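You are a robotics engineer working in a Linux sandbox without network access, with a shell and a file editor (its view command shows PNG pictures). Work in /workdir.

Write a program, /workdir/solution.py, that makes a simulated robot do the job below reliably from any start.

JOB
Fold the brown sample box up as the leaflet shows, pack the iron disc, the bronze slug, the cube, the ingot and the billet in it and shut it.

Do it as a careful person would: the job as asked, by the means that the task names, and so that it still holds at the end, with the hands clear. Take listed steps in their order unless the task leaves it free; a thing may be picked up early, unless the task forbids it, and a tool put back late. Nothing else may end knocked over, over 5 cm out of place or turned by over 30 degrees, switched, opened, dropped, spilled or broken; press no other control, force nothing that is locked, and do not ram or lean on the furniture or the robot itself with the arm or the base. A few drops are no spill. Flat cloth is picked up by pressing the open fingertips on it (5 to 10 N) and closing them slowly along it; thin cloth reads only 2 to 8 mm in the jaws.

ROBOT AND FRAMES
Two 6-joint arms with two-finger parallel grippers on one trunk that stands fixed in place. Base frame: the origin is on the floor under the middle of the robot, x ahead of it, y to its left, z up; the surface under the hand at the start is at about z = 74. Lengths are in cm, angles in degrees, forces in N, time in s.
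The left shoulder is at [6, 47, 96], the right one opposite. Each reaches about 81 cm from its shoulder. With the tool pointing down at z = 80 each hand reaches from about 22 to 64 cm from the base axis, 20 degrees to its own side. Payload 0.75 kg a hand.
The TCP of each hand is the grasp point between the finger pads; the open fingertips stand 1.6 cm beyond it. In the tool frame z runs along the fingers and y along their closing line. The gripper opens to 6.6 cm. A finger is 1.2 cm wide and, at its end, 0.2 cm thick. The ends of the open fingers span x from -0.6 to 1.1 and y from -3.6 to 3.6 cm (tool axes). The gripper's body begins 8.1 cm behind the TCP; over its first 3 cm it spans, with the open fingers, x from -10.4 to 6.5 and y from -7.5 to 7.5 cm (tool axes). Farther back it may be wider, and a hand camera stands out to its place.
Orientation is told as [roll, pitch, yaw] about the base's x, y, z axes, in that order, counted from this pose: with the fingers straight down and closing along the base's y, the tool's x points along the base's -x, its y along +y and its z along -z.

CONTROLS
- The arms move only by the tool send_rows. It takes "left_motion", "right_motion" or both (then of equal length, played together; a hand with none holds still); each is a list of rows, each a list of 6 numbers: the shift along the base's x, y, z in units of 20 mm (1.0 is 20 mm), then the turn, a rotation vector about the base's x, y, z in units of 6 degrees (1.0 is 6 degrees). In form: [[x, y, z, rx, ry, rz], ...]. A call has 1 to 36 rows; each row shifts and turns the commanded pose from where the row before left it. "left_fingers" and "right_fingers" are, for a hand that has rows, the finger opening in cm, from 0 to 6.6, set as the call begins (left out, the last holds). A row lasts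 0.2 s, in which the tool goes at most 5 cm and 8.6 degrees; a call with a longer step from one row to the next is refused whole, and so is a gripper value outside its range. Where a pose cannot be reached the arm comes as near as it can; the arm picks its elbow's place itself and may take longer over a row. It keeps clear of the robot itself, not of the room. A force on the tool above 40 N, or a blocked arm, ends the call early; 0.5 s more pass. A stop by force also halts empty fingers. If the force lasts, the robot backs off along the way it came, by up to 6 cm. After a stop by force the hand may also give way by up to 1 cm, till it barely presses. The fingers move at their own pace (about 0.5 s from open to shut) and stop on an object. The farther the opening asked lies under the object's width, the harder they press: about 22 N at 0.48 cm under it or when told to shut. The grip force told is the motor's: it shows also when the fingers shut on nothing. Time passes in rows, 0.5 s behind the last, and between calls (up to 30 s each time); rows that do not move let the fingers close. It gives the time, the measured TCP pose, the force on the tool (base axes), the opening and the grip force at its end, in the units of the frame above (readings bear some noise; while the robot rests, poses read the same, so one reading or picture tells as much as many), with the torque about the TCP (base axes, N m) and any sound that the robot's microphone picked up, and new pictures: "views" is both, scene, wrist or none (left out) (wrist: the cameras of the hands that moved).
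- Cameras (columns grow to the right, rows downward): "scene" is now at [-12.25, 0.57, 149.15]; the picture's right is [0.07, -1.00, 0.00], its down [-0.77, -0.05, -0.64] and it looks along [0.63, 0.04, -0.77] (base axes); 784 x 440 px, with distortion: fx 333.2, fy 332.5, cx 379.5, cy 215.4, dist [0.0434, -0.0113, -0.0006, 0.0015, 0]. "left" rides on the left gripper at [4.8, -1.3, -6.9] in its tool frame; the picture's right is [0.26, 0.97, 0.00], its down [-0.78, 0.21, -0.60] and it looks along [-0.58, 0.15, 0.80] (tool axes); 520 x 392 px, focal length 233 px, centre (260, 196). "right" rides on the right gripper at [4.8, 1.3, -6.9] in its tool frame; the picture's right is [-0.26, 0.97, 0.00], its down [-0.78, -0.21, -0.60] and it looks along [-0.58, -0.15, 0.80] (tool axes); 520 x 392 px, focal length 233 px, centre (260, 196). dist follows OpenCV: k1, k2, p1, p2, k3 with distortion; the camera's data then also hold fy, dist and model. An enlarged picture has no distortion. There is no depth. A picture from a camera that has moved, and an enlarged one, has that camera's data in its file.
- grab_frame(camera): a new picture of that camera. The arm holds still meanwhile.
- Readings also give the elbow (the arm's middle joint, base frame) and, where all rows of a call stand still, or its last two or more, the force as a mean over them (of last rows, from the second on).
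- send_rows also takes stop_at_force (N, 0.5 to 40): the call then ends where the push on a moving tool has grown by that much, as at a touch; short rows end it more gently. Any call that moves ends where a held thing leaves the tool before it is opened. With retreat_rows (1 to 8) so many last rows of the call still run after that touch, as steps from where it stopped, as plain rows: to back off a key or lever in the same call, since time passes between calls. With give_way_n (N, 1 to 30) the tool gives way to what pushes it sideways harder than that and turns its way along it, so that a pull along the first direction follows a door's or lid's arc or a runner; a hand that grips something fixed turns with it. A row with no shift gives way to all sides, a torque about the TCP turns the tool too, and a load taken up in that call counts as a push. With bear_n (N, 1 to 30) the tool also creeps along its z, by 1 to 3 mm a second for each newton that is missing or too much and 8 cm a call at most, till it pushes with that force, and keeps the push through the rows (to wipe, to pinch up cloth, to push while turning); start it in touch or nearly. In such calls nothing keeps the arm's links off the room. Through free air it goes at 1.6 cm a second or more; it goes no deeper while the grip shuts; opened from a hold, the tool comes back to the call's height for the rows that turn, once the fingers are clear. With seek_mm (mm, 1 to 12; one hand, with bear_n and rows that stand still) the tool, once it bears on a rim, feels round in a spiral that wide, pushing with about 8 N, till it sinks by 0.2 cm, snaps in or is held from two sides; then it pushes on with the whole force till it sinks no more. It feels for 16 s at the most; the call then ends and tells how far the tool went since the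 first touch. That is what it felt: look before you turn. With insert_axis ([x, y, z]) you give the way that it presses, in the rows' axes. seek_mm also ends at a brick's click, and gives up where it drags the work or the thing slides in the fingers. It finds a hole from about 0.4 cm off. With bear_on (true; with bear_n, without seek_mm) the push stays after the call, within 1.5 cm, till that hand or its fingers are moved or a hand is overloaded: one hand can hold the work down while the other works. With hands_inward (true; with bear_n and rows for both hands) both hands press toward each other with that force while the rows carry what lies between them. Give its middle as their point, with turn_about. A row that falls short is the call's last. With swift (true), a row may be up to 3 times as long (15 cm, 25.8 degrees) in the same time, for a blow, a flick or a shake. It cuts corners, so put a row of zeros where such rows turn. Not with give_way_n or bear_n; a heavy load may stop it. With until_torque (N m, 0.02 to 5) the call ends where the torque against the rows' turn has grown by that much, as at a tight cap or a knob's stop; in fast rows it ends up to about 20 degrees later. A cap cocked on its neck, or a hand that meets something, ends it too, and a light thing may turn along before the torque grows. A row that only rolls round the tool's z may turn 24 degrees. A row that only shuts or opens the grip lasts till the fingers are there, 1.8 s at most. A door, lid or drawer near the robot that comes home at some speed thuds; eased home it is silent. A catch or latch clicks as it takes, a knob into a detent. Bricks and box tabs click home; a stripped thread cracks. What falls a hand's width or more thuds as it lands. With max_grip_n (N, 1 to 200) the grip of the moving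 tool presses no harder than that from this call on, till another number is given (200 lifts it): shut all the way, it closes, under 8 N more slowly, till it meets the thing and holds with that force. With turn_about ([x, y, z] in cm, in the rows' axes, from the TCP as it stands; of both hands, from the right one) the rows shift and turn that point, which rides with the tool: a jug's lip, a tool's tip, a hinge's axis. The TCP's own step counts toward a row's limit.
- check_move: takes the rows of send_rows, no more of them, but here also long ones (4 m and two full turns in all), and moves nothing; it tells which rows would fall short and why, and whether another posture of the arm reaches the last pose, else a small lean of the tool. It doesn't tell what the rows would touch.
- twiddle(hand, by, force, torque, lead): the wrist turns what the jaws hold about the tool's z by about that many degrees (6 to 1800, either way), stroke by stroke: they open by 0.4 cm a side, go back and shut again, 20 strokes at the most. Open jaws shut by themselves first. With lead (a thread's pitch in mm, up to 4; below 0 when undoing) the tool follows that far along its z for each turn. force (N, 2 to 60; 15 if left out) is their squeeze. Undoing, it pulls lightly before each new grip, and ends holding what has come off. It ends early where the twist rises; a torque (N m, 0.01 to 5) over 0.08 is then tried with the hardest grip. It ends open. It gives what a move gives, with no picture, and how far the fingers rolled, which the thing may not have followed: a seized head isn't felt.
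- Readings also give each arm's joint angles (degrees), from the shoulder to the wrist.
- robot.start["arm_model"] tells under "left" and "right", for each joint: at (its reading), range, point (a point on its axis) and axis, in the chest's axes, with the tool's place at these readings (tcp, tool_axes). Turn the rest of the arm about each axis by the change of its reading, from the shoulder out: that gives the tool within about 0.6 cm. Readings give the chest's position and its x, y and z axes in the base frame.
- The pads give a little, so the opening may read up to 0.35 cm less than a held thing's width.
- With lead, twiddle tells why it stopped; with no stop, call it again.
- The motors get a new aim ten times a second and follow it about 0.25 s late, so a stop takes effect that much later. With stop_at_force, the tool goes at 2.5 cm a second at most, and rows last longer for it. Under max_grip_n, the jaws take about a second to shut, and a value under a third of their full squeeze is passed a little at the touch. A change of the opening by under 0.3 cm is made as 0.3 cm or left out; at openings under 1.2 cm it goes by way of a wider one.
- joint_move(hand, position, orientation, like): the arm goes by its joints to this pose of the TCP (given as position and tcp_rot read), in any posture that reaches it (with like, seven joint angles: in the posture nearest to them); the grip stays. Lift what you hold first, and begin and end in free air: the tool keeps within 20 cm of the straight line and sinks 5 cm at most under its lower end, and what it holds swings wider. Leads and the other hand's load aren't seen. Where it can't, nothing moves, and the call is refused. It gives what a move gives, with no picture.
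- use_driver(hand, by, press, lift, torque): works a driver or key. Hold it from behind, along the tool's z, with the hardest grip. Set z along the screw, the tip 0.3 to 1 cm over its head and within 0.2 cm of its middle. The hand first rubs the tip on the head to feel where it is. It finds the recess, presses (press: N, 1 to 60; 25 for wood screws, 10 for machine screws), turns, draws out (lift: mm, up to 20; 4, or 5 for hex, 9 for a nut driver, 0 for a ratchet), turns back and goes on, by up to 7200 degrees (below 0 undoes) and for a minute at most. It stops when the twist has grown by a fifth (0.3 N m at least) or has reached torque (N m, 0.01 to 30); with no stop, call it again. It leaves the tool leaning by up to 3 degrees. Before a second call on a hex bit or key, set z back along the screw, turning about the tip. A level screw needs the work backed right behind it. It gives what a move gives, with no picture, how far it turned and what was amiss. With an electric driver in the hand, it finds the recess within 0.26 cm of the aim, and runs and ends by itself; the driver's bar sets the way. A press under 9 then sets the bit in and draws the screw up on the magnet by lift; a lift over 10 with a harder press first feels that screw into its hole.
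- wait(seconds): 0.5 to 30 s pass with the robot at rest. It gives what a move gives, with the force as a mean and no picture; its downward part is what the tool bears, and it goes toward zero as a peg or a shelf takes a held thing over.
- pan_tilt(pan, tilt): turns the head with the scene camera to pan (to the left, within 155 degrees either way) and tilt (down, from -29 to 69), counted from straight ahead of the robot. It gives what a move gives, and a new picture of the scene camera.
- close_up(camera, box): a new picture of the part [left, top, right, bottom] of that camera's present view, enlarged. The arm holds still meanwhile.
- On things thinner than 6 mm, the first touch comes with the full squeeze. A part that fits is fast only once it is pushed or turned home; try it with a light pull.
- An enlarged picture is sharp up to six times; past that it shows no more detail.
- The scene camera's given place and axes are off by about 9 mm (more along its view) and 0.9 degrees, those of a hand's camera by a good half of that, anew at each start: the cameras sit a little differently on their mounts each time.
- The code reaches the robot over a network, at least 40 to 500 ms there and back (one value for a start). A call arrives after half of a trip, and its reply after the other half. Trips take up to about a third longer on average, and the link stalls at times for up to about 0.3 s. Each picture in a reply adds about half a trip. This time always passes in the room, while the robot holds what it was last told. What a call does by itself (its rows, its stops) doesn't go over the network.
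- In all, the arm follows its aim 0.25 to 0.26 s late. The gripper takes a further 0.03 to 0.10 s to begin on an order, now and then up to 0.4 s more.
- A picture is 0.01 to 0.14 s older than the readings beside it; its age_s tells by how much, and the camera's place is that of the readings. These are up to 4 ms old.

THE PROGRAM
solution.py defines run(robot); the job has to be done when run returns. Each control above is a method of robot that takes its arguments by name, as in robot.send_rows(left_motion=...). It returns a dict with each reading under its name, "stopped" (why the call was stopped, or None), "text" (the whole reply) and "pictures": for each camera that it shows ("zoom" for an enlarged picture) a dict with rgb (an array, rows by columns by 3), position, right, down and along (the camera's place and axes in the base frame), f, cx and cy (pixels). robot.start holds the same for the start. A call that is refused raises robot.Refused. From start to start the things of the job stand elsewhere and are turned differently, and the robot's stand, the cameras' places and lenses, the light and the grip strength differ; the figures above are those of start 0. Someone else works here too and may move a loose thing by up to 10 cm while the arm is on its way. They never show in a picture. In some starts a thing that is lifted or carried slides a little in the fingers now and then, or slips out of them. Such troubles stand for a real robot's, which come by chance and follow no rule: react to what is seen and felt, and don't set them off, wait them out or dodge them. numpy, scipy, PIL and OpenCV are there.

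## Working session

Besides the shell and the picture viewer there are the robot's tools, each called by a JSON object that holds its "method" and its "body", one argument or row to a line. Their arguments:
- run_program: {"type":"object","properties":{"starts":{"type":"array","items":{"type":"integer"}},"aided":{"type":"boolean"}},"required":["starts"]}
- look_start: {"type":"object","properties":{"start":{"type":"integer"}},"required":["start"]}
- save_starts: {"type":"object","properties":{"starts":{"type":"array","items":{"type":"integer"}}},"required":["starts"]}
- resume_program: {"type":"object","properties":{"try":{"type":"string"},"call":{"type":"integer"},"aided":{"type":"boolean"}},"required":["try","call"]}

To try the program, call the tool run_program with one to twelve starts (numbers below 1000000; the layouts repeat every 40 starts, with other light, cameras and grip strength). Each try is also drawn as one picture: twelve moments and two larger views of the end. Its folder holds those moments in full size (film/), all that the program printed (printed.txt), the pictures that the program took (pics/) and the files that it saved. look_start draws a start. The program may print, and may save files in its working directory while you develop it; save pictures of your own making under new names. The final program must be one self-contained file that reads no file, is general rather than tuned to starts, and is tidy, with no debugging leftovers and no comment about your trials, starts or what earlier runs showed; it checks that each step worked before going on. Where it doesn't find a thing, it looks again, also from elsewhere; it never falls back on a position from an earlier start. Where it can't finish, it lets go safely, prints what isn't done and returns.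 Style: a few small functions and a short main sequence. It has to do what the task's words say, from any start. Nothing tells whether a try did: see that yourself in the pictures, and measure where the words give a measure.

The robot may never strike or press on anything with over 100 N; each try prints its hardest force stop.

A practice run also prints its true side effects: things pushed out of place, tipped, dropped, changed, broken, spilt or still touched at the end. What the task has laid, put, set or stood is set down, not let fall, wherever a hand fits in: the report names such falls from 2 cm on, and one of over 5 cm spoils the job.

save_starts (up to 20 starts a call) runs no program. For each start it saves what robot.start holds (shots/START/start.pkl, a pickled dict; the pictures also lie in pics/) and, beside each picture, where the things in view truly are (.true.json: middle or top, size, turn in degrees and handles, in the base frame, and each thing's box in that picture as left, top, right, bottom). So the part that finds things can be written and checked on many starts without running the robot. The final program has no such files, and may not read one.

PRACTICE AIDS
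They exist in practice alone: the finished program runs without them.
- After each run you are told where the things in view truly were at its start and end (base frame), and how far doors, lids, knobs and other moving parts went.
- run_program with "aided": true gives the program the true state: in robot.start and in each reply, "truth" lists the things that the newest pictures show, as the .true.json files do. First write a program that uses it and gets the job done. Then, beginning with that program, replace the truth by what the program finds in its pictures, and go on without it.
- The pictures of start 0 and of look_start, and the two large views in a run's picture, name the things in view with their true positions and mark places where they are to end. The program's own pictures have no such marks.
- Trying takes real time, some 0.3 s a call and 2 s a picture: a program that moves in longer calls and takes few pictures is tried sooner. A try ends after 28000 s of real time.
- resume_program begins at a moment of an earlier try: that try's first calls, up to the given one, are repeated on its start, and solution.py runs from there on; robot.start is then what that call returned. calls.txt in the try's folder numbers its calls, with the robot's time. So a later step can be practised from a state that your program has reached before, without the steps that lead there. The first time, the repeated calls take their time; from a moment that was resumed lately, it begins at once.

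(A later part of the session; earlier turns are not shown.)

{"method": "run_program", "body": {
  "starts": [6,8],
  "aided": true
}}

```text
start 6: the program ran to its end; ended at 7 s after 10 calls; force stops 0; side effects: none; picture: runs/088_start6/film.png
truly, at the start (base frame, cm): brown sample box middle [45.3, -25.9, 74.1], turned 130.0 degrees; iron disc middle [56.1, 12.7, 75.9], turned -25.0 degrees; brown sample box inside top [45.1, -26.0, 74.3], turned 130.0 degrees; bronze slug middle [47.3, 10.4, 75.9], turned -18.0 degrees; cube middle [54.1, 4.5, 76.0], turned -11.0 degrees; ingot middle [45.4, 2.2, 75.9], turned -4.0 degrees; billet middle [52.2, -3.7, 75.9], turned 3.0 degrees; brown sample box right back ear middle [30.0, -23.7, 74.1], turned to 0.0 degrees (shut 90.0, open 0.0); brown sample box right side middle [38.0, -17.1, 74.1], turned to 0.0 degrees (shut 90.0, open 0.0); brown sample box back wall middle [37.2, -32.5, 74.1], turned to -0.0 degrees (shut 90.0, open 0.0); brown sample box right lid wing middle [22.7, -31.0, 74.1], turned to 0.0 degrees (shut 90.0, open 0.0); round robin board middle [50.2, 5.3, 74.5], turned -13.0 degrees; brown sample box lid middle [29.6, -38.8, 74.1], turned to 0.0 degrees (shut 90.0, open 0.0); brown sample box right front ear middle [46.2, -10.3, 74.1], turned to -0.0 degrees (shut 90.0, open 0.0); brown sample box front wall middle [53.3, -19.2, 74.1], turned to -0.0 degrees (shut 90.0, open 0.0); brown sample box left back ear middle [44.5, -41.3, 74.1], turned to 0.0 degrees (shut 90.0, open 0.0)
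truly, at the end (base frame, cm): brown sample box middle [45.3, -25.9, 74.1], turned 130.0 degrees; iron disc middle [56.1, 12.7, 75.9], turned -25.0 degrees; brown sample box inside top [45.1, -26.0, 74.3], turned 130.0 degrees; bronze slug middle [47.3, 10.4, 75.9], turned -18.0 degrees; cube middle [54.1, 4.5, 76.0], turned -11.0 degrees; ingot middle [45.4, 2.2, 75.9], turned -4.0 degrees; billet middle [52.2, -3.7, 75.9], turned 3.0 degrees; brown sample box lid flap middle [22.3, -44.8, 74.1], turned to 0.0 degrees (shut 90.0, open 0.0); brown sample box lid middle [29.6, -38.8, 74.1], turned to 0.0 degrees (shut 90.0, open 0.0); brown sample box left lid wing middle [36.0, -47.0, 74.1], turned to 0.0 degrees (shut 90.0, open 0.0); brown sample box right lid wing middle [22.7, -31.0, 74.1], turned to 0.0 degrees (shut 90.0, open 0.0); brown sample box back wall middle [37.2, -32.5, 74.1], turned to -0.0 degrees (shut 90.0, open 0.0); brown sample box left back ear middle [44.5, -41.3, 74.1], turned to 0.0 degrees (shut 90.0, open 0.0); brown sample box right back ear middle [30.0, -23.7, 74.1], turned to 0.0 degrees (shut 90.0, open 0.0); brown sample box left side middle [52.5, -34.7, 74.1], turned to 0.0 degrees (shut 90.0, open 0.0); brown sample box right side middle [38.0, -17.1, 74.1], turned to 0.0 degrees (shut 90.0, open 0.0)
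truly, parts that move: brown sample box right back ear turns from 90 (shut) to 0 (open) degrees: 0 at the start, 0 to 0 on the way, 0 at the end; brown sample box right side turns from 90 (shut) to 0 (open) degrees: 0 at the start, 0 to 0 on the way, 0 at the end; brown sample box back wall turns from 90 (shut) to 0 (open) degrees: -0 at the start, -0 to -0 on the way, -0 at the end; brown sample box right lid wing turns from 90 (shut) to 0 (open) degrees: 0 at the start, 0 to 0 on the way, 0 at the end; brown sample box lid turns from 90 (shut) to 0 (open) degrees: 0 at the start, 0 to 0 on the way, 0 at the end; brown sample box right front ear turns from 90 (shut) to 0 (open) degrees: -0 at the start, -0 to -0 on the way, -0 at the end; brown sample box front wall turns from 90 (shut) to 0 (open) degrees: -0 at the start, -0 to -0 on the way, -0 at the end; brown sample box left back ear turns from 90 (shut) to 0 (open) degrees: 0 at the start, 0 to 0 on the way, 0 at the end
Traceback (most recent call last):
  File "/workdir/dev/harness.py", line 87, in guarded
    try: f()
         ~^^
  File "solution.py", line 10, in main
    fit,views=calibrate(g); log('CAL',len(views),fit.x[:3],'\n',fit.x[3:15],'\n',fit.x[15:],'\n rms',fit.fun[27:].reshape(-1,6).std(1),'leaflet',g.leaflet_x)
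              ~~~~~~~~~^^^
  File "/workdir/dev/prog.py", line 756, in calibrate
    views += hand_views(g, h, 7)
             ~~~~~~~~~~^^^^^^^^^
  File "/workdir/dev/prog.py", line 735, in hand_views
    for q in viewpoints(g, h, n):
             ~~~~~~~~~~^^^^^^^^^
  File "/workdir/dev/prog.py", line 722, in viewpoints
    Q += [q] * (margin > 12 and q[4] > 0)
         ~~~~^~~~~~~~~~~~~~~~~~~~~~~~~~~~
TypeError: can't multiply sequence by non-int of type 'numpy.bool'

#10 CRASH | real 9s

start 8: the program ran to its end; ended at 8 s after 11 calls; force stops 0; side effects: none; picture: runs/088_start8/film.png
truly, at the start (base frame, cm): brown sample box middle [37.6, -32.4, 74.1], turned 17.0 degrees; iron disc middle [51.7, 9.2, 75.9], turned -113.0 degrees; brown sample box inside top [37.6, -32.2, 74.3], turned 17.0 degrees; bronze slug middle [49.1, 17.8, 75.9], turned -106.0 degrees; cube middle [43.5, 10.7, 76.0], turned -99.0 degrees; ingot middle [40.8, 19.4, 75.9], turned -92.0 degrees; billet middle [35.2, 12.3, 75.9], turned -85.0 degrees; brown sample box right side middle [48.5, -28.9, 74.1], turned to 0.0 degrees (shut 90.0, open 0.0); round robin board middle [44.1, 14.7, 74.5], turned -101.0 degrees; brown sample box right back ear middle [45.4, -19.1, 74.1], turned to 0.0 degrees (shut 90.0, open 0.0); brown sample box back wall middle [34.5, -22.4, 74.1], turned to -0.0 degrees (shut 90.0, open 0.0); brown sample box right front ear middle [51.7, -39.1, 74.1], turned to -0.0 degrees (shut 90.0, open 0.0); brown sample box front wall middle [40.8, -42.3, 74.1], turned to -0.0 degrees (shut 90.0, open 0.0); brown sample box lid flap middle [28.7, -3.9, 74.1], turned to 0.0 degrees (shut 90.0, open 0.0); brown sample box wall top middle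 [41.5, -44.8, 74.1], turned to -0.0 degrees (shut 90.0, open 0.0); brown sample box right lid wing middle [41.4, -9.6, 74.1], turned to 0.0 degrees (shut 90.0, open 0.0)
truly, at the end (base frame, cm): brown sample box middle [37.6, -32.4, 74.1], turned 17.0 degrees; iron disc middle [51.7, 9.2, 75.9], turned -113.0 degrees; brown sample box inside top [37.6, -32.2, 74.3], turned 17.0 degrees; bronze slug middle [49.1, 17.8, 75.9], turned -106.0 degrees; cube middle [43.5, 10.7, 76.0], turned -99.0 degrees; ingot middle [40.8, 19.4, 75.9], turned -92.0 degrees; billet middle [35.2, 12.3, 75.9], turned -85.0 degrees; brown sample box left front ear middle [30.0, -46.0, 74.1], turned to -0.0 degrees (shut 90.0, open 0.0); brown sample box left side middle [26.7, -35.8, 74.1], turned to 0.0 degrees (shut 90.0, open 0.0); brown sample box front wall middle [40.8, -42.3, 74.1], turned to -0.0 degrees (shut 90.0, open 0.0); brown sample box wall top middle [41.5, -44.8, 74.1], turned to -0.0 degrees (shut 90.0, open 0.0); brown sample box inner wall middle [42.3, -47.2, 74.1], turned to 0.0 degrees (shut 90.0, open 0.0); brown sample box left back ear middle [23.7, -25.9, 74.1], turned to 0.0 degrees (shut 90.0, open 0.0); brown sample box back wall middle [34.5, -22.4, 74.1], turned to -0.0 degrees (shut 90.0, open 0.0); brown sample box right front ear middle [51.7, -39.1, 74.1], turned to -0.0 degrees (shut 90.0, open 0.0); brown sample box right side middle [48.5, -28.9, 74.1], turned to 0.0 degrees (shut 90.0, open 0.0)
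truly, parts that move: brown sample box right side turns from 90 (shut) to 0 (open) degrees: 0 at the start, 0 to 0 on the way, 0 at the end; brown sample box right back ear turns from 90 (shut) to 0 (open) degrees: 0 at the start, 0 to 0 on the way, 0 at the end; brown sample box back wall turns from 90 (shut) to 0 (open) degrees: -0 at the start, -0 to -0 on the way, -0 at the end; brown sample box right front ear turns from 90 (shut) to 0 (open) degrees: -0 at the start, -0 to -0 on the way, -0 at the end; brown sample box front wall turns from 90 (shut) to 0 (open) degrees: -0 at the start, -0 to -0 on the way, -0 at the end; brown sample box lid flap turns from 90 (shut) to 0 (open) degrees: 0 at the start, 0 to 0 on the way, 0 at the end; brown sample box wall top turns from 90 (shut) to 0 (open) degrees: -0 at the start, -0 to -0 on the way, -0 at the end; brown sample box right lid wing turns from 90 (shut) to 0 (open) degrees: 0 at the start, 0 to 0 on the way, 0 at the end
Traceback (most recent call last):
  File "/workdir/dev/harness.py", line 87, in guarded
    try: f()
         ~^^
  File "solution.py", line 10, in main
    fit,views=calibrate(g); log('CAL',len(views),fit.x[:3],'\n',fit.x[3:15],'\n',fit.x[15:],'\n rms',fit.fun[27:].reshape(-1,6).std(1),'leaflet',g.leaflet_x)
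              ~~~~~~~~~^^^
  File "/workdir/dev/prog.py", line 756, in calibrate
    views += hand_views(g, h, 7)
             ~~~~~~~~~~^^^^^^^^^
  File "/workdir/dev/prog.py", line 735, in hand_views
    for q in viewpoints(g, h, n):
             ~~~~~~~~~~^^^^^^^^^
  File "/workdir/dev/prog.py", line 722, in viewpoints
    Q += [q] * (margin > 12 and q[4] > 0)
         ~~~~^~~~~~~~~~~~~~~~~~~~~~~~~~~~
TypeError: can't multiply sequence by non-int of type 'numpy.bool'

#11 CRASH | real 11s
```

```bash
cd /workdir; ls; wc -l src/*.py dev/*.py; cat solution.py
```

```text
build.py
dev
geo.py
mont.py
pics
rect.py
runs
shots
show_true.py
solution.py
src
start0
   180 src/p1_geometry.py
   191 src/p2_arms.py
   303 src/p3_vision.py
   102 src/p4_calibrate.py
   151 src/p5_moves.py
   280 src/p6_fold.py
   113 src/p7_main.py
    22 dev/an1.py
    16 dev/an2.py
    27 dev/an3.py
    26 dev/an4.py
    24 dev/an5.py
   105 dev/arm.py
    20 dev/cal0.py
    34 dev/carve.py
    91 dev/harness.py
    43 dev/kin.py
   169 dev/lib.py
    78 dev/mot.py
    53 dev/ops.py
   182 dev/ops2.py
   159 dev/ops3.py
    16 dev/plot.py
  1320 dev/prog.py
     7 dev/shots.py
    16 dev/t1.py
    15 dev/t2.py
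    10 dev/t3.py
    16 dev/t4.py
    11 dev/t5.py
    13 dev/t6.py
    15 dev/t7.py
    15 dev/top.py
    60 dev/vis.py
  3883 total
import sys; sys.path.insert(0,'/workdir/dev')
from harness import *
import prog
def run(robot):
    def main():
        g=Rig(Counter(robot))
        for h in (g.left,g.right): park(g,h)
        g.eye=Eye(g); survey(g)
        for i in range(2):
            fit,views=calibrate(g); log('CAL',len(views),fit.x[:3],'\n',fit.x[3:15],'\n',fit.x[15:],'\n rms',fit.fun[27:].reshape(-1,6).std(1),'leaflet',g.leaflet_x)
            pickle.dump([(v[0].name,)+v[1:] for v in views],open(f'views{i}.pkl','wb'))
            if i==0: g.home=g.board; make_room(g); place_blank(g,38,-7)
        save(g,'placed')
    guarded(main)
```

```bash
cd /workdir; cat src/p1_geometry.py src/p2_arms.py
```

```text
"""Fold the sample box, pack the five samples and shut the lid.

Lengths are in cm, angles in degrees, forces in N.  Poses are 4 x 4 matrices.  The box's own frame has its origin
under the middle of its floor, y toward the lid and x toward its right side.
"""
from collections import namedtuple

import cv2
import numpy as np
from scipy.optimize import least_squares
from scipy.spatial.transform import Rotation

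X, Y, Z = np.eye(3)
inv = np.linalg.inv
rng = np.random.default_rng(0)

TABLE = 74.0
DECK_EDGE, DECK_TOP = 19.5, 83.3
CARD = 0.29


class Trouble(Exception):
    """A move did not go as planned; the step may be tried again."""


class Unfinished(Exception):
    """A step could not be done."""


# ---------------------------------------------------------------- poses

def unit(v):
    return np.asarray(v, float) / np.linalg.norm(v)


def wrap(deg):
    return (deg + 180) % 360 - 180


def rot(axis, deg):
    x, y, z = unit(axis)
    K = np.array([[0, -z, y], [z, 0, -x], [-y, x, 0]])
    t = np.radians(deg)[..., None, None]
    return np.eye(3) + np.sin(t) * K + (1 - np.cos(t)) * (K @ K)


def pose(p, R=np.eye(3)):
    T = np.zeros(R.shape[:-2] + (4, 4))
    T[..., :3, :3], T[..., :3, 3], T[..., 3, 3] = R, p, 1
    return T


def flat(x, y, yaw, z=TABLE):
    x, y, yaw, z = np.broadcast_arrays(x, y, yaw, z)
    return pose(np.stack([x, y, z], -1), rot(Z, yaw))


def apply(T, p):
    p = np.asarray(p, float)
    return p @ np.swapaxes(T[..., :3, :3], -1, -2) + (T[..., :3, 3] if T.ndim == 2 else T[..., None, :3, 3])


def shift(T, d):
    return pose(T[:3, 3] + d, T[:3, :3])


def motion(v):
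    return pose(v[:3], Rotation.from_rotvec(v[3:], degrees=True).as_matrix())


def between(A, B):
    return np.r_[B[:3, 3] - A[:3, 3], Rotation.from_matrix(B[:3, :3] @ A[:3, :3].T).as_rotvec(degrees=True)]


def blend(A, B, t):
    D = motion(between(A, B) * t)
    return pose(A[:3, 3] + D[:3, 3], D[:3, :3] @ A[:3, :3])


def apart(A, B):
    """Distance and angle between two poses."""
    return np.linalg.norm(between(A, B).reshape(2, 3), axis=1)


def count(A, B, step, deg):
    return int((apart(A, B) / (step, deg)).max()) + 1


def axes(fingers, closing):
    return np.column_stack([np.cross(closing, fingers), closing, fingers])


def lean(toward, tilt, closing):
    """Fingers down, closing along one compass direction, with the wrist leaning toward another."""
    return rot(rot(Z, toward) @ Y, tilt) @ axes(-Z, rot(Z, closing) @ X)


def tip(p, R, y=0):
    """The tool pose that puts the fingertips' middle, or a fingertip at y in the tool's frame, on p."""
    return pose(np.asarray(p, float) - R @ (.35, y, 1.7), R)


# ---------------------------------------------------------------- the box

def mirrored(half):
    return half + [(-x, y) for x, y in half[::-1]]


def sided(s, points):
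    return [(s * x, y) for x, y in points[::s]]


SIDE = {1: 'right', -1: 'left'}
HINGES = {'front wall': ('floor', -Y, 8.16), 'wall top': ('front wall', -Y, 12.66),
          'inner wall': ('wall top', -Y, 13.34), 'back wall': ('floor', Y, 8.16),
          'lid': ('back wall', Y, 12.66), 'flap': ('lid', Y, 27.9)}
PARTS = [('floor', mirrored([(9.15, -8.16), (9.15, 8.16)])),
         ('front wall', mirrored([(9.2, -12.66), (9.2, -8.16)])),
         ('wall top', mirrored([(8.82, -13.34), (8.82, -12.66)])),
         ('inner wall', mirrored([(8.57, -17.55), (8.82, -13.34)])),
         ('back wall', mirrored([(9.12, 8.16), (9.12, 12.66)])),
         ('lid', mirrored([(8.77, 12.66), (8.77, 27.9)])),
         ('flap', mirrored([(8.2, 27.9), (7.05, 31.5)]))]
for _s, _n in SIDE.items():
    HINGES.update({f'{_n} side': ('floor', _s * X, 9.15), f'{_n} wing': ('lid', _s * X, 8.8),
                   f'{_n} front ear': (f'{_n} side', -Y, 7.82), f'{_n} back ear': (f'{_n} side', Y, 7.82)})
    PARTS += [(name, sided(_s, points)) for name, points in (
        ('inner wall', [(3.35, -17.55), (3.5, -17.87), (6.6, -17.87), (6.75, -17.55)]),
        (f'{_n} side', [(9.15, -7.85), (13.63, -7.85), (13.63, 7.85), (9.15, 7.85)]),
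        (f'{_n} front ear', [(9.45, -7.85), (9.45, -13.62), (12.43, -13.62), (13.43, -11.65), (13.43, -7.85)]),
        (f'{_n} back ear', [(9.45, 7.85), (13.43, 7.85), (13.43, 11.05), (12.43, 13), (9.45, 13)]),
        (f'{_n} wing', [(8.77, 13.25), (9.4, 13.4), (10.2, 14), (11.1, 15), (12.35, 17.25), (12.35, 25.75),
                        (8.77, 27.15)]))]
PANELS = ['floor'] + list(HINGES)


def bend(name, deg):
    _, out, distance = HINGES[name]
    R, point = rot(np.cross(out, Z), deg), out * distance + Z * CARD / 2
    return pose(point - R @ point, R)


def frames(box):
    """Where each panel's part of the flat blank has gone.  The values in box may be arrays."""
    F = {'floor': flat(box['x'], box['y'], box['yaw'])}
    for name, (parent, _, _) in HINGES.items():
        F[name] = F[parent] @ bend(name, box[name])
    return F


def prism(outline, height):
    return np.array([(x, y, z) for z in (0, height) for x, y in outline])


def panel_at(points):
    """Index of the panel at these points of the flat blank, or -1."""
    cells = np.clip(points[..., :2] * 20 + 700.5, 0, 1399).astype(int)
    return PLAN[cells[..., 1], cells[..., 0]]


def cut_edges(gap, step):
    """Points, outward normals and panels along the edges that have this much air beside them."""
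    found = []
    for name, outline in PARTS:
        corners = np.c_[outline, np.full(len(outline), CARD / 2)]
        for a, b in zip(corners, np.roll(corners, -1, 0)):
            n = int(np.linalg.norm(b - a) / step)
            found += [np.r_[a + (b - a) * (i + .5) / n, unit(np.cross(b - a, Z)), PANELS.index(name)] for i in range(n)]
    E = np.array(found)
    E = E[(panel_at(E[:, :3] + .15 * E[:, 3:6]) < 0) & (panel_at(E[:, :3] + gap * E[:, 3:6]) < 0)]
    return E[:, :3], E[:, 3:6], E[:, 6].astype(int)


PLAN = np.full((1400, 1400), -1, np.int8)
for _name, _outline in PARTS:
    cv2.fillConvexPoly(PLAN, np.int32(np.round(np.array(_outline) * 20 + 700)), PANELS.index(_name))
SOLIDS = [(name, prism(outline, CARD)) for name, outline in PARTS]
CUTS = cut_edges(.15, .4)
RIM = cut_edges(.9, .35)


# ---------------------------------------------------------------- the arms

DOWN = np.diag([-1.0, 1.0, -1.0])
JOINT_AXES = (Z, Y, Y, Z, Y, Z)
LINKS = np.array([[0, 0, 0], [5.95, 0, 30], [0, 0, 30], [0, 0, 0], [0, 0, 0], [0, 0, 19.97]])
LIMITS = np.array([[-175, -104, 2, -175, -105, -175], [175, 70, 178, 175, 126, 175]])
STIFFNESS = np.array([2.5, 6, 6, 1.2, 2.5, .3])
HAND_SPHERES = np.array([[-.5, -5, -8, 3.5], [-.5, 0, -8, 3.5], [-.5, 5, -8, 3.5], [4.3, 0, -8, 2.5],
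                         [-8, 0, -11, 3.5], [0, 0, -13, 4], [0, 0, -19, 4]])


class Arm:
    """Kinematics of one arm, and the orders that make its soft joints reach a pose and push with a force."""

    def __init__(self, name, reply):
        self.name, self.side = name, 1 if name == 'left' else -1
        self.signs = np.array([-self.side, 1, 1, -self.side, 1, -self.side])
        self.shoulder = np.array([6, 47 * self.side, 96.0])
        self.offsets, self.slack, self.push = np.zeros(6), np.zeros(6), np.zeros(3)
        self.other = self.holding = None
        self.read(reply)
        self.settle()

    def read(self, reply):
        R = Rotation.from_euler('xyz', reply[self.name + '_tcp_rot'], degrees=True).as_matrix()
        self.told = pose(reply[self.name + '_position'], R @ DOWN)
        self.q = self.ik(self.told, np.delete(reply[self.name + '_joint angles'], 2) * self.signs) + self.offsets
        self.at, self.width = self.fk(self.q), reply[self.name + '_gripper_width']

    def settle(self):
        self.command, self.q_aim, self.aim, self.push = self.told, self.q, self.at, np.zeros(3)

    def chain(self, q):
        R, points, directions = np.eye(3), [self.shoulder], []
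        for axis, deg, link in zip(JOINT_AXES, q, LINKS):
            directions.append(R @ axis)
            R = R @ rot(axis, deg)
            points.append(points[-1] + R @ link)
        return pose(points[-1], R), np.array(points[:-1]), np.array(directions)

    def fk(self, q):
        return self.chain(q)[0]

    def ik(self, T, near):
        wrist = T[:3, 3] - LINKS[5, 2] * T[:3, 2] - self.shoulder
        a, b = np.linalg.norm(LINKS[1:3], axis=1)
        d = min(np.linalg.norm(wrist), a + b - 1e-3)
        slope = np.arctan2(np.hypot(*wrist[:2]), wrist[2])
        upper = slope - np.arccos((a * a + d * d - b * b) / (2 * a * d)) - np.arctan2(LINKS[1, 0], LINKS[1, 2])
        fore = slope + np.arccos((b * b + d * d - a * a) / (2 * b * d))
        q = np.degrees([np.arctan2(wrist[1], wrist[0]), upper, fore - upper])
        M = (rot(Z, q[0]) @ rot(Y, q[1] + q[2])).T @ T[:3, :3]
        e = np.degrees([np.arctan2(M[1, 2], M[0, 2]), np.arccos(np.clip(M[2, 2], -1, 1)),
                        np.arctan2(M[2, 1], -M[2, 0])])
        both = [np.r_[q, near[3:] + wrap(w - near[3:])] for w in (e, e * [1, -1, 1] + [180, 0, 180])]
        return min(both, key=lambda q: np.abs(q - near).sum())

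    def order(self, q):
        """Motor angles that make up for the joints' offsets, sag, play and give."""
        T, points, directions = self.chain(q)
        reach = np.linalg.norm((points[4] - points[0])[:2])
        levers = np.cross(directions, T[:3, 3] - points)
        sag = np.array([0, .2 + .0235 * reach, .37, -.02 * levers[3, 2], -.1, 0])
        play = np.array([.18, .55 + .0135 * reach, .5, .22, .33, .2])
        give = levers @ self.push / 100 / STIFFNESS
        load = np.clip(give / .15, -1, 1)
        self.slack = np.clip(self.slack + (q - self.q_aim) / .15, -1, 1) * (1 - abs(load)) + load
        self.q_aim, self.aim = q, T
        return q - self.offsets - sag + play * self.slack + give

    def rows(self, T):
        last, self.command = self.command, self.fk(self.order(self.ik(T, self.q_aim)))
        n = count(last, self.command, 4.8, 8.4)
        return [(between(last, self.command) / [2, 2, 2, 6, 6, 6] / n).tolist()] * n

    def spheres(self, q, width):
        """Centres and radii that enclose the hand, the fingers and the forearm."""
        T, points, _ = self.chain(q)
        fingers = [s for k in (1, -1) for s in ([0, k * (width / 2 + 1.2), -3.5, 2.2], [.3, k * (width / 2 + .4), 0, 1])]
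        hand = np.vstack([HAND_SPHERES, fingers])
        forearm = [points[4] + (points[2] - points[4]) * t for t in (.2, .4, .6)]
        return np.vstack([apply(T, hand[:, :3]), forearm]), np.r_[hand[:, 3], 4, 4, 4]


class Rig:
    """The robot's two arms, and what is known of the things in front of them."""

    def __init__(self, robot):
        self.robot, self.reply = robot, robot.start
        self.left, self.right = Arm('left', self.reply), Arm('right', self.reply)
        self.left.other, self.right.other = self.right, self.left
        self.box, self.samples, self.changing, self.leaflet_x = {}, {}, {}, 55
        self.eye = self.board = None

    def call(self, control, h=None, **arguments):
        try:
            self.reply = getattr(self.robot, control)(**arguments)
        except self.robot.Refused as refusal:
            raise Trouble(f'refused: {refusal}')
        if h:
            self.left.read(self.reply)
            self.right.read(self.reply)
            if self.reply['stopped']:
                h.settle()
                raise Trouble(self.reply['stopped'])
        return self.reply

    def wait(self, seconds):
        self.call('wait', seconds=seconds)

    def move(self, h, *steps, width=None, step=2.5, **options):
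        """Straight through poses; a (pose, force) pair also changes the force that the hand pushes with."""
        rows = []
        for item in steps:
            T, force = item if isinstance(item, tuple) else (item, h.push)
            start, before = h.aim, h.push
            n = max(count(start, T, step, min(6, 6 * step)), int(np.linalg.norm(force - before) / 6) + 1)
            for t in np.arange(1, n + 1) / n:
                h.push = before + (force - before) * t
                rows += h.rows(blend(start, T, t))
        if width is not None:
            options[h.name + '_fingers'] = float(width)
        for i in range(0, len(rows), 36):
            self.call('send_rows', h, **{h.name + '_motion': rows[i:i + 36]}, **options)

    def grip(self, h, width, rows=3, **options):
        self.move(h, *[h.aim] * rows, width=width, **options)

    def jump(self, h, q):
        h.push = np.zeros(3)
        motors = h.order(q)
        h.command = h.fk(motors)
        angles = Rotation.from_matrix(h.command[:3, :3] @ DOWN).as_euler('xyz', degrees=True)
        self.call('joint_move', h, hand=h.name, position=h.command[:3, 3].tolist(), orientation=angles.tolist(),
                  like=np.insert(motors * h.signs, 2, 0).tolist())

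    def room(self, h, Q, width, things=None):
        """Least clearance of the arm in the postures Q from the other arm, the deck, the table and the leaflet."""
        C, r = map(np.concatenate, zip(*[h.spheres(q, width) for q in Q]))
        D, s = h.other.spheres(h.other.q, h.other.width)
        x, y, z = C.T
        gaps = [(np.linalg.norm(C[:, None] - D, axis=2) - s).min(1),
                np.hypot(np.maximum(x - DECK_EDGE, 0), np.maximum(z - DECK_TOP, 0)) - 2,
                np.where(r > 2.3, z - TABLE, 99),
                np.maximum(.85 * (self.leaflet_x - x) + .5 * (z - TABLE) + 1, y - 10)]
        if things is not None:
            gaps.append(np.linalg.norm(C[:, None] - things, axis=2).min(1) - 1)
        return (np.min(gaps, 0) - r).min()

    def margin(self, h, path, width):
        """How far from limits and obstacles the best posture stays along the path, and where it begins."""
        best = -np.inf, None
        for wrist in (60, -60):
            Q = [np.array([0, 0, 0, 0, wrist, 0.0])]
            for T in path:
                Q.append(h.ik(T, Q[-1]))
            Q = np.array(Q[1:])
            margin = min(20, (Q - LIMITS[0]).min(), (LIMITS[1] - Q).min(), np.abs(Q[:, 4]).min() - 10, Q[:, 2].min() - 30)
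            if margin > max(best[0], -10):
                best = max(best, (min(margin, 6 * self.room(h, Q, width)), Q[0]), key=lambda b: b[0])
        return best

    def travel(self, h, q):
        """By the joints to a posture, with a detour where the direct way is tight."""
        things = box_points(self.box) if self.box else None
        needed = min(2, self.room(h, [h.q_aim, q], h.width, things) - .3)
        for out, up in ((0, 0), (0, 7), (8, 3), (8, 12), (16, 5), (16, 18), (26, 10), (30, 22)):
            way = [h.ik(shift(h.fk(p), [0, out * h.side, up]), p) for p in (h.q_aim, q) if up] + [q]
            Q = np.vstack([np.linspace(a, b, 13)[1:] for a, b in zip([h.q_aim] + way, way)])
            if (Q > LIMITS[0]).all() and (Q < LIMITS[1]).all() and self.room(h, Q, h.width, things) > needed:
                for p in way:
                    self.jump(h, p)
                return
        raise Trouble(f'no free way for the {h.name} arm')

    def approach(self, h, path, options, width=5):
        """Take the option whose path the arm follows best, go to where that path begins and return the option."""
        margins = [self.margin(h, path(option), width) for option in options]
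        i = np.argmax([m - .3 * i for i, (m, _) in enumerate(margins)])
        if margins[i][0] < 0:
            raise Trouble(f"out of the {h.name} arm's reach")
        self.travel(h, margins[i][1])
        return options[i]


def box_points(box):
    F = frames(box)
    grid = np.mgrid[-13.5:14:1.5, -17.5:32:1.5, 0:1].reshape(3, -1).T
    return np.vstack([apply(F[name], grid[panel_at(grid) == i]) for i, name in enumerate(PANELS)])
```

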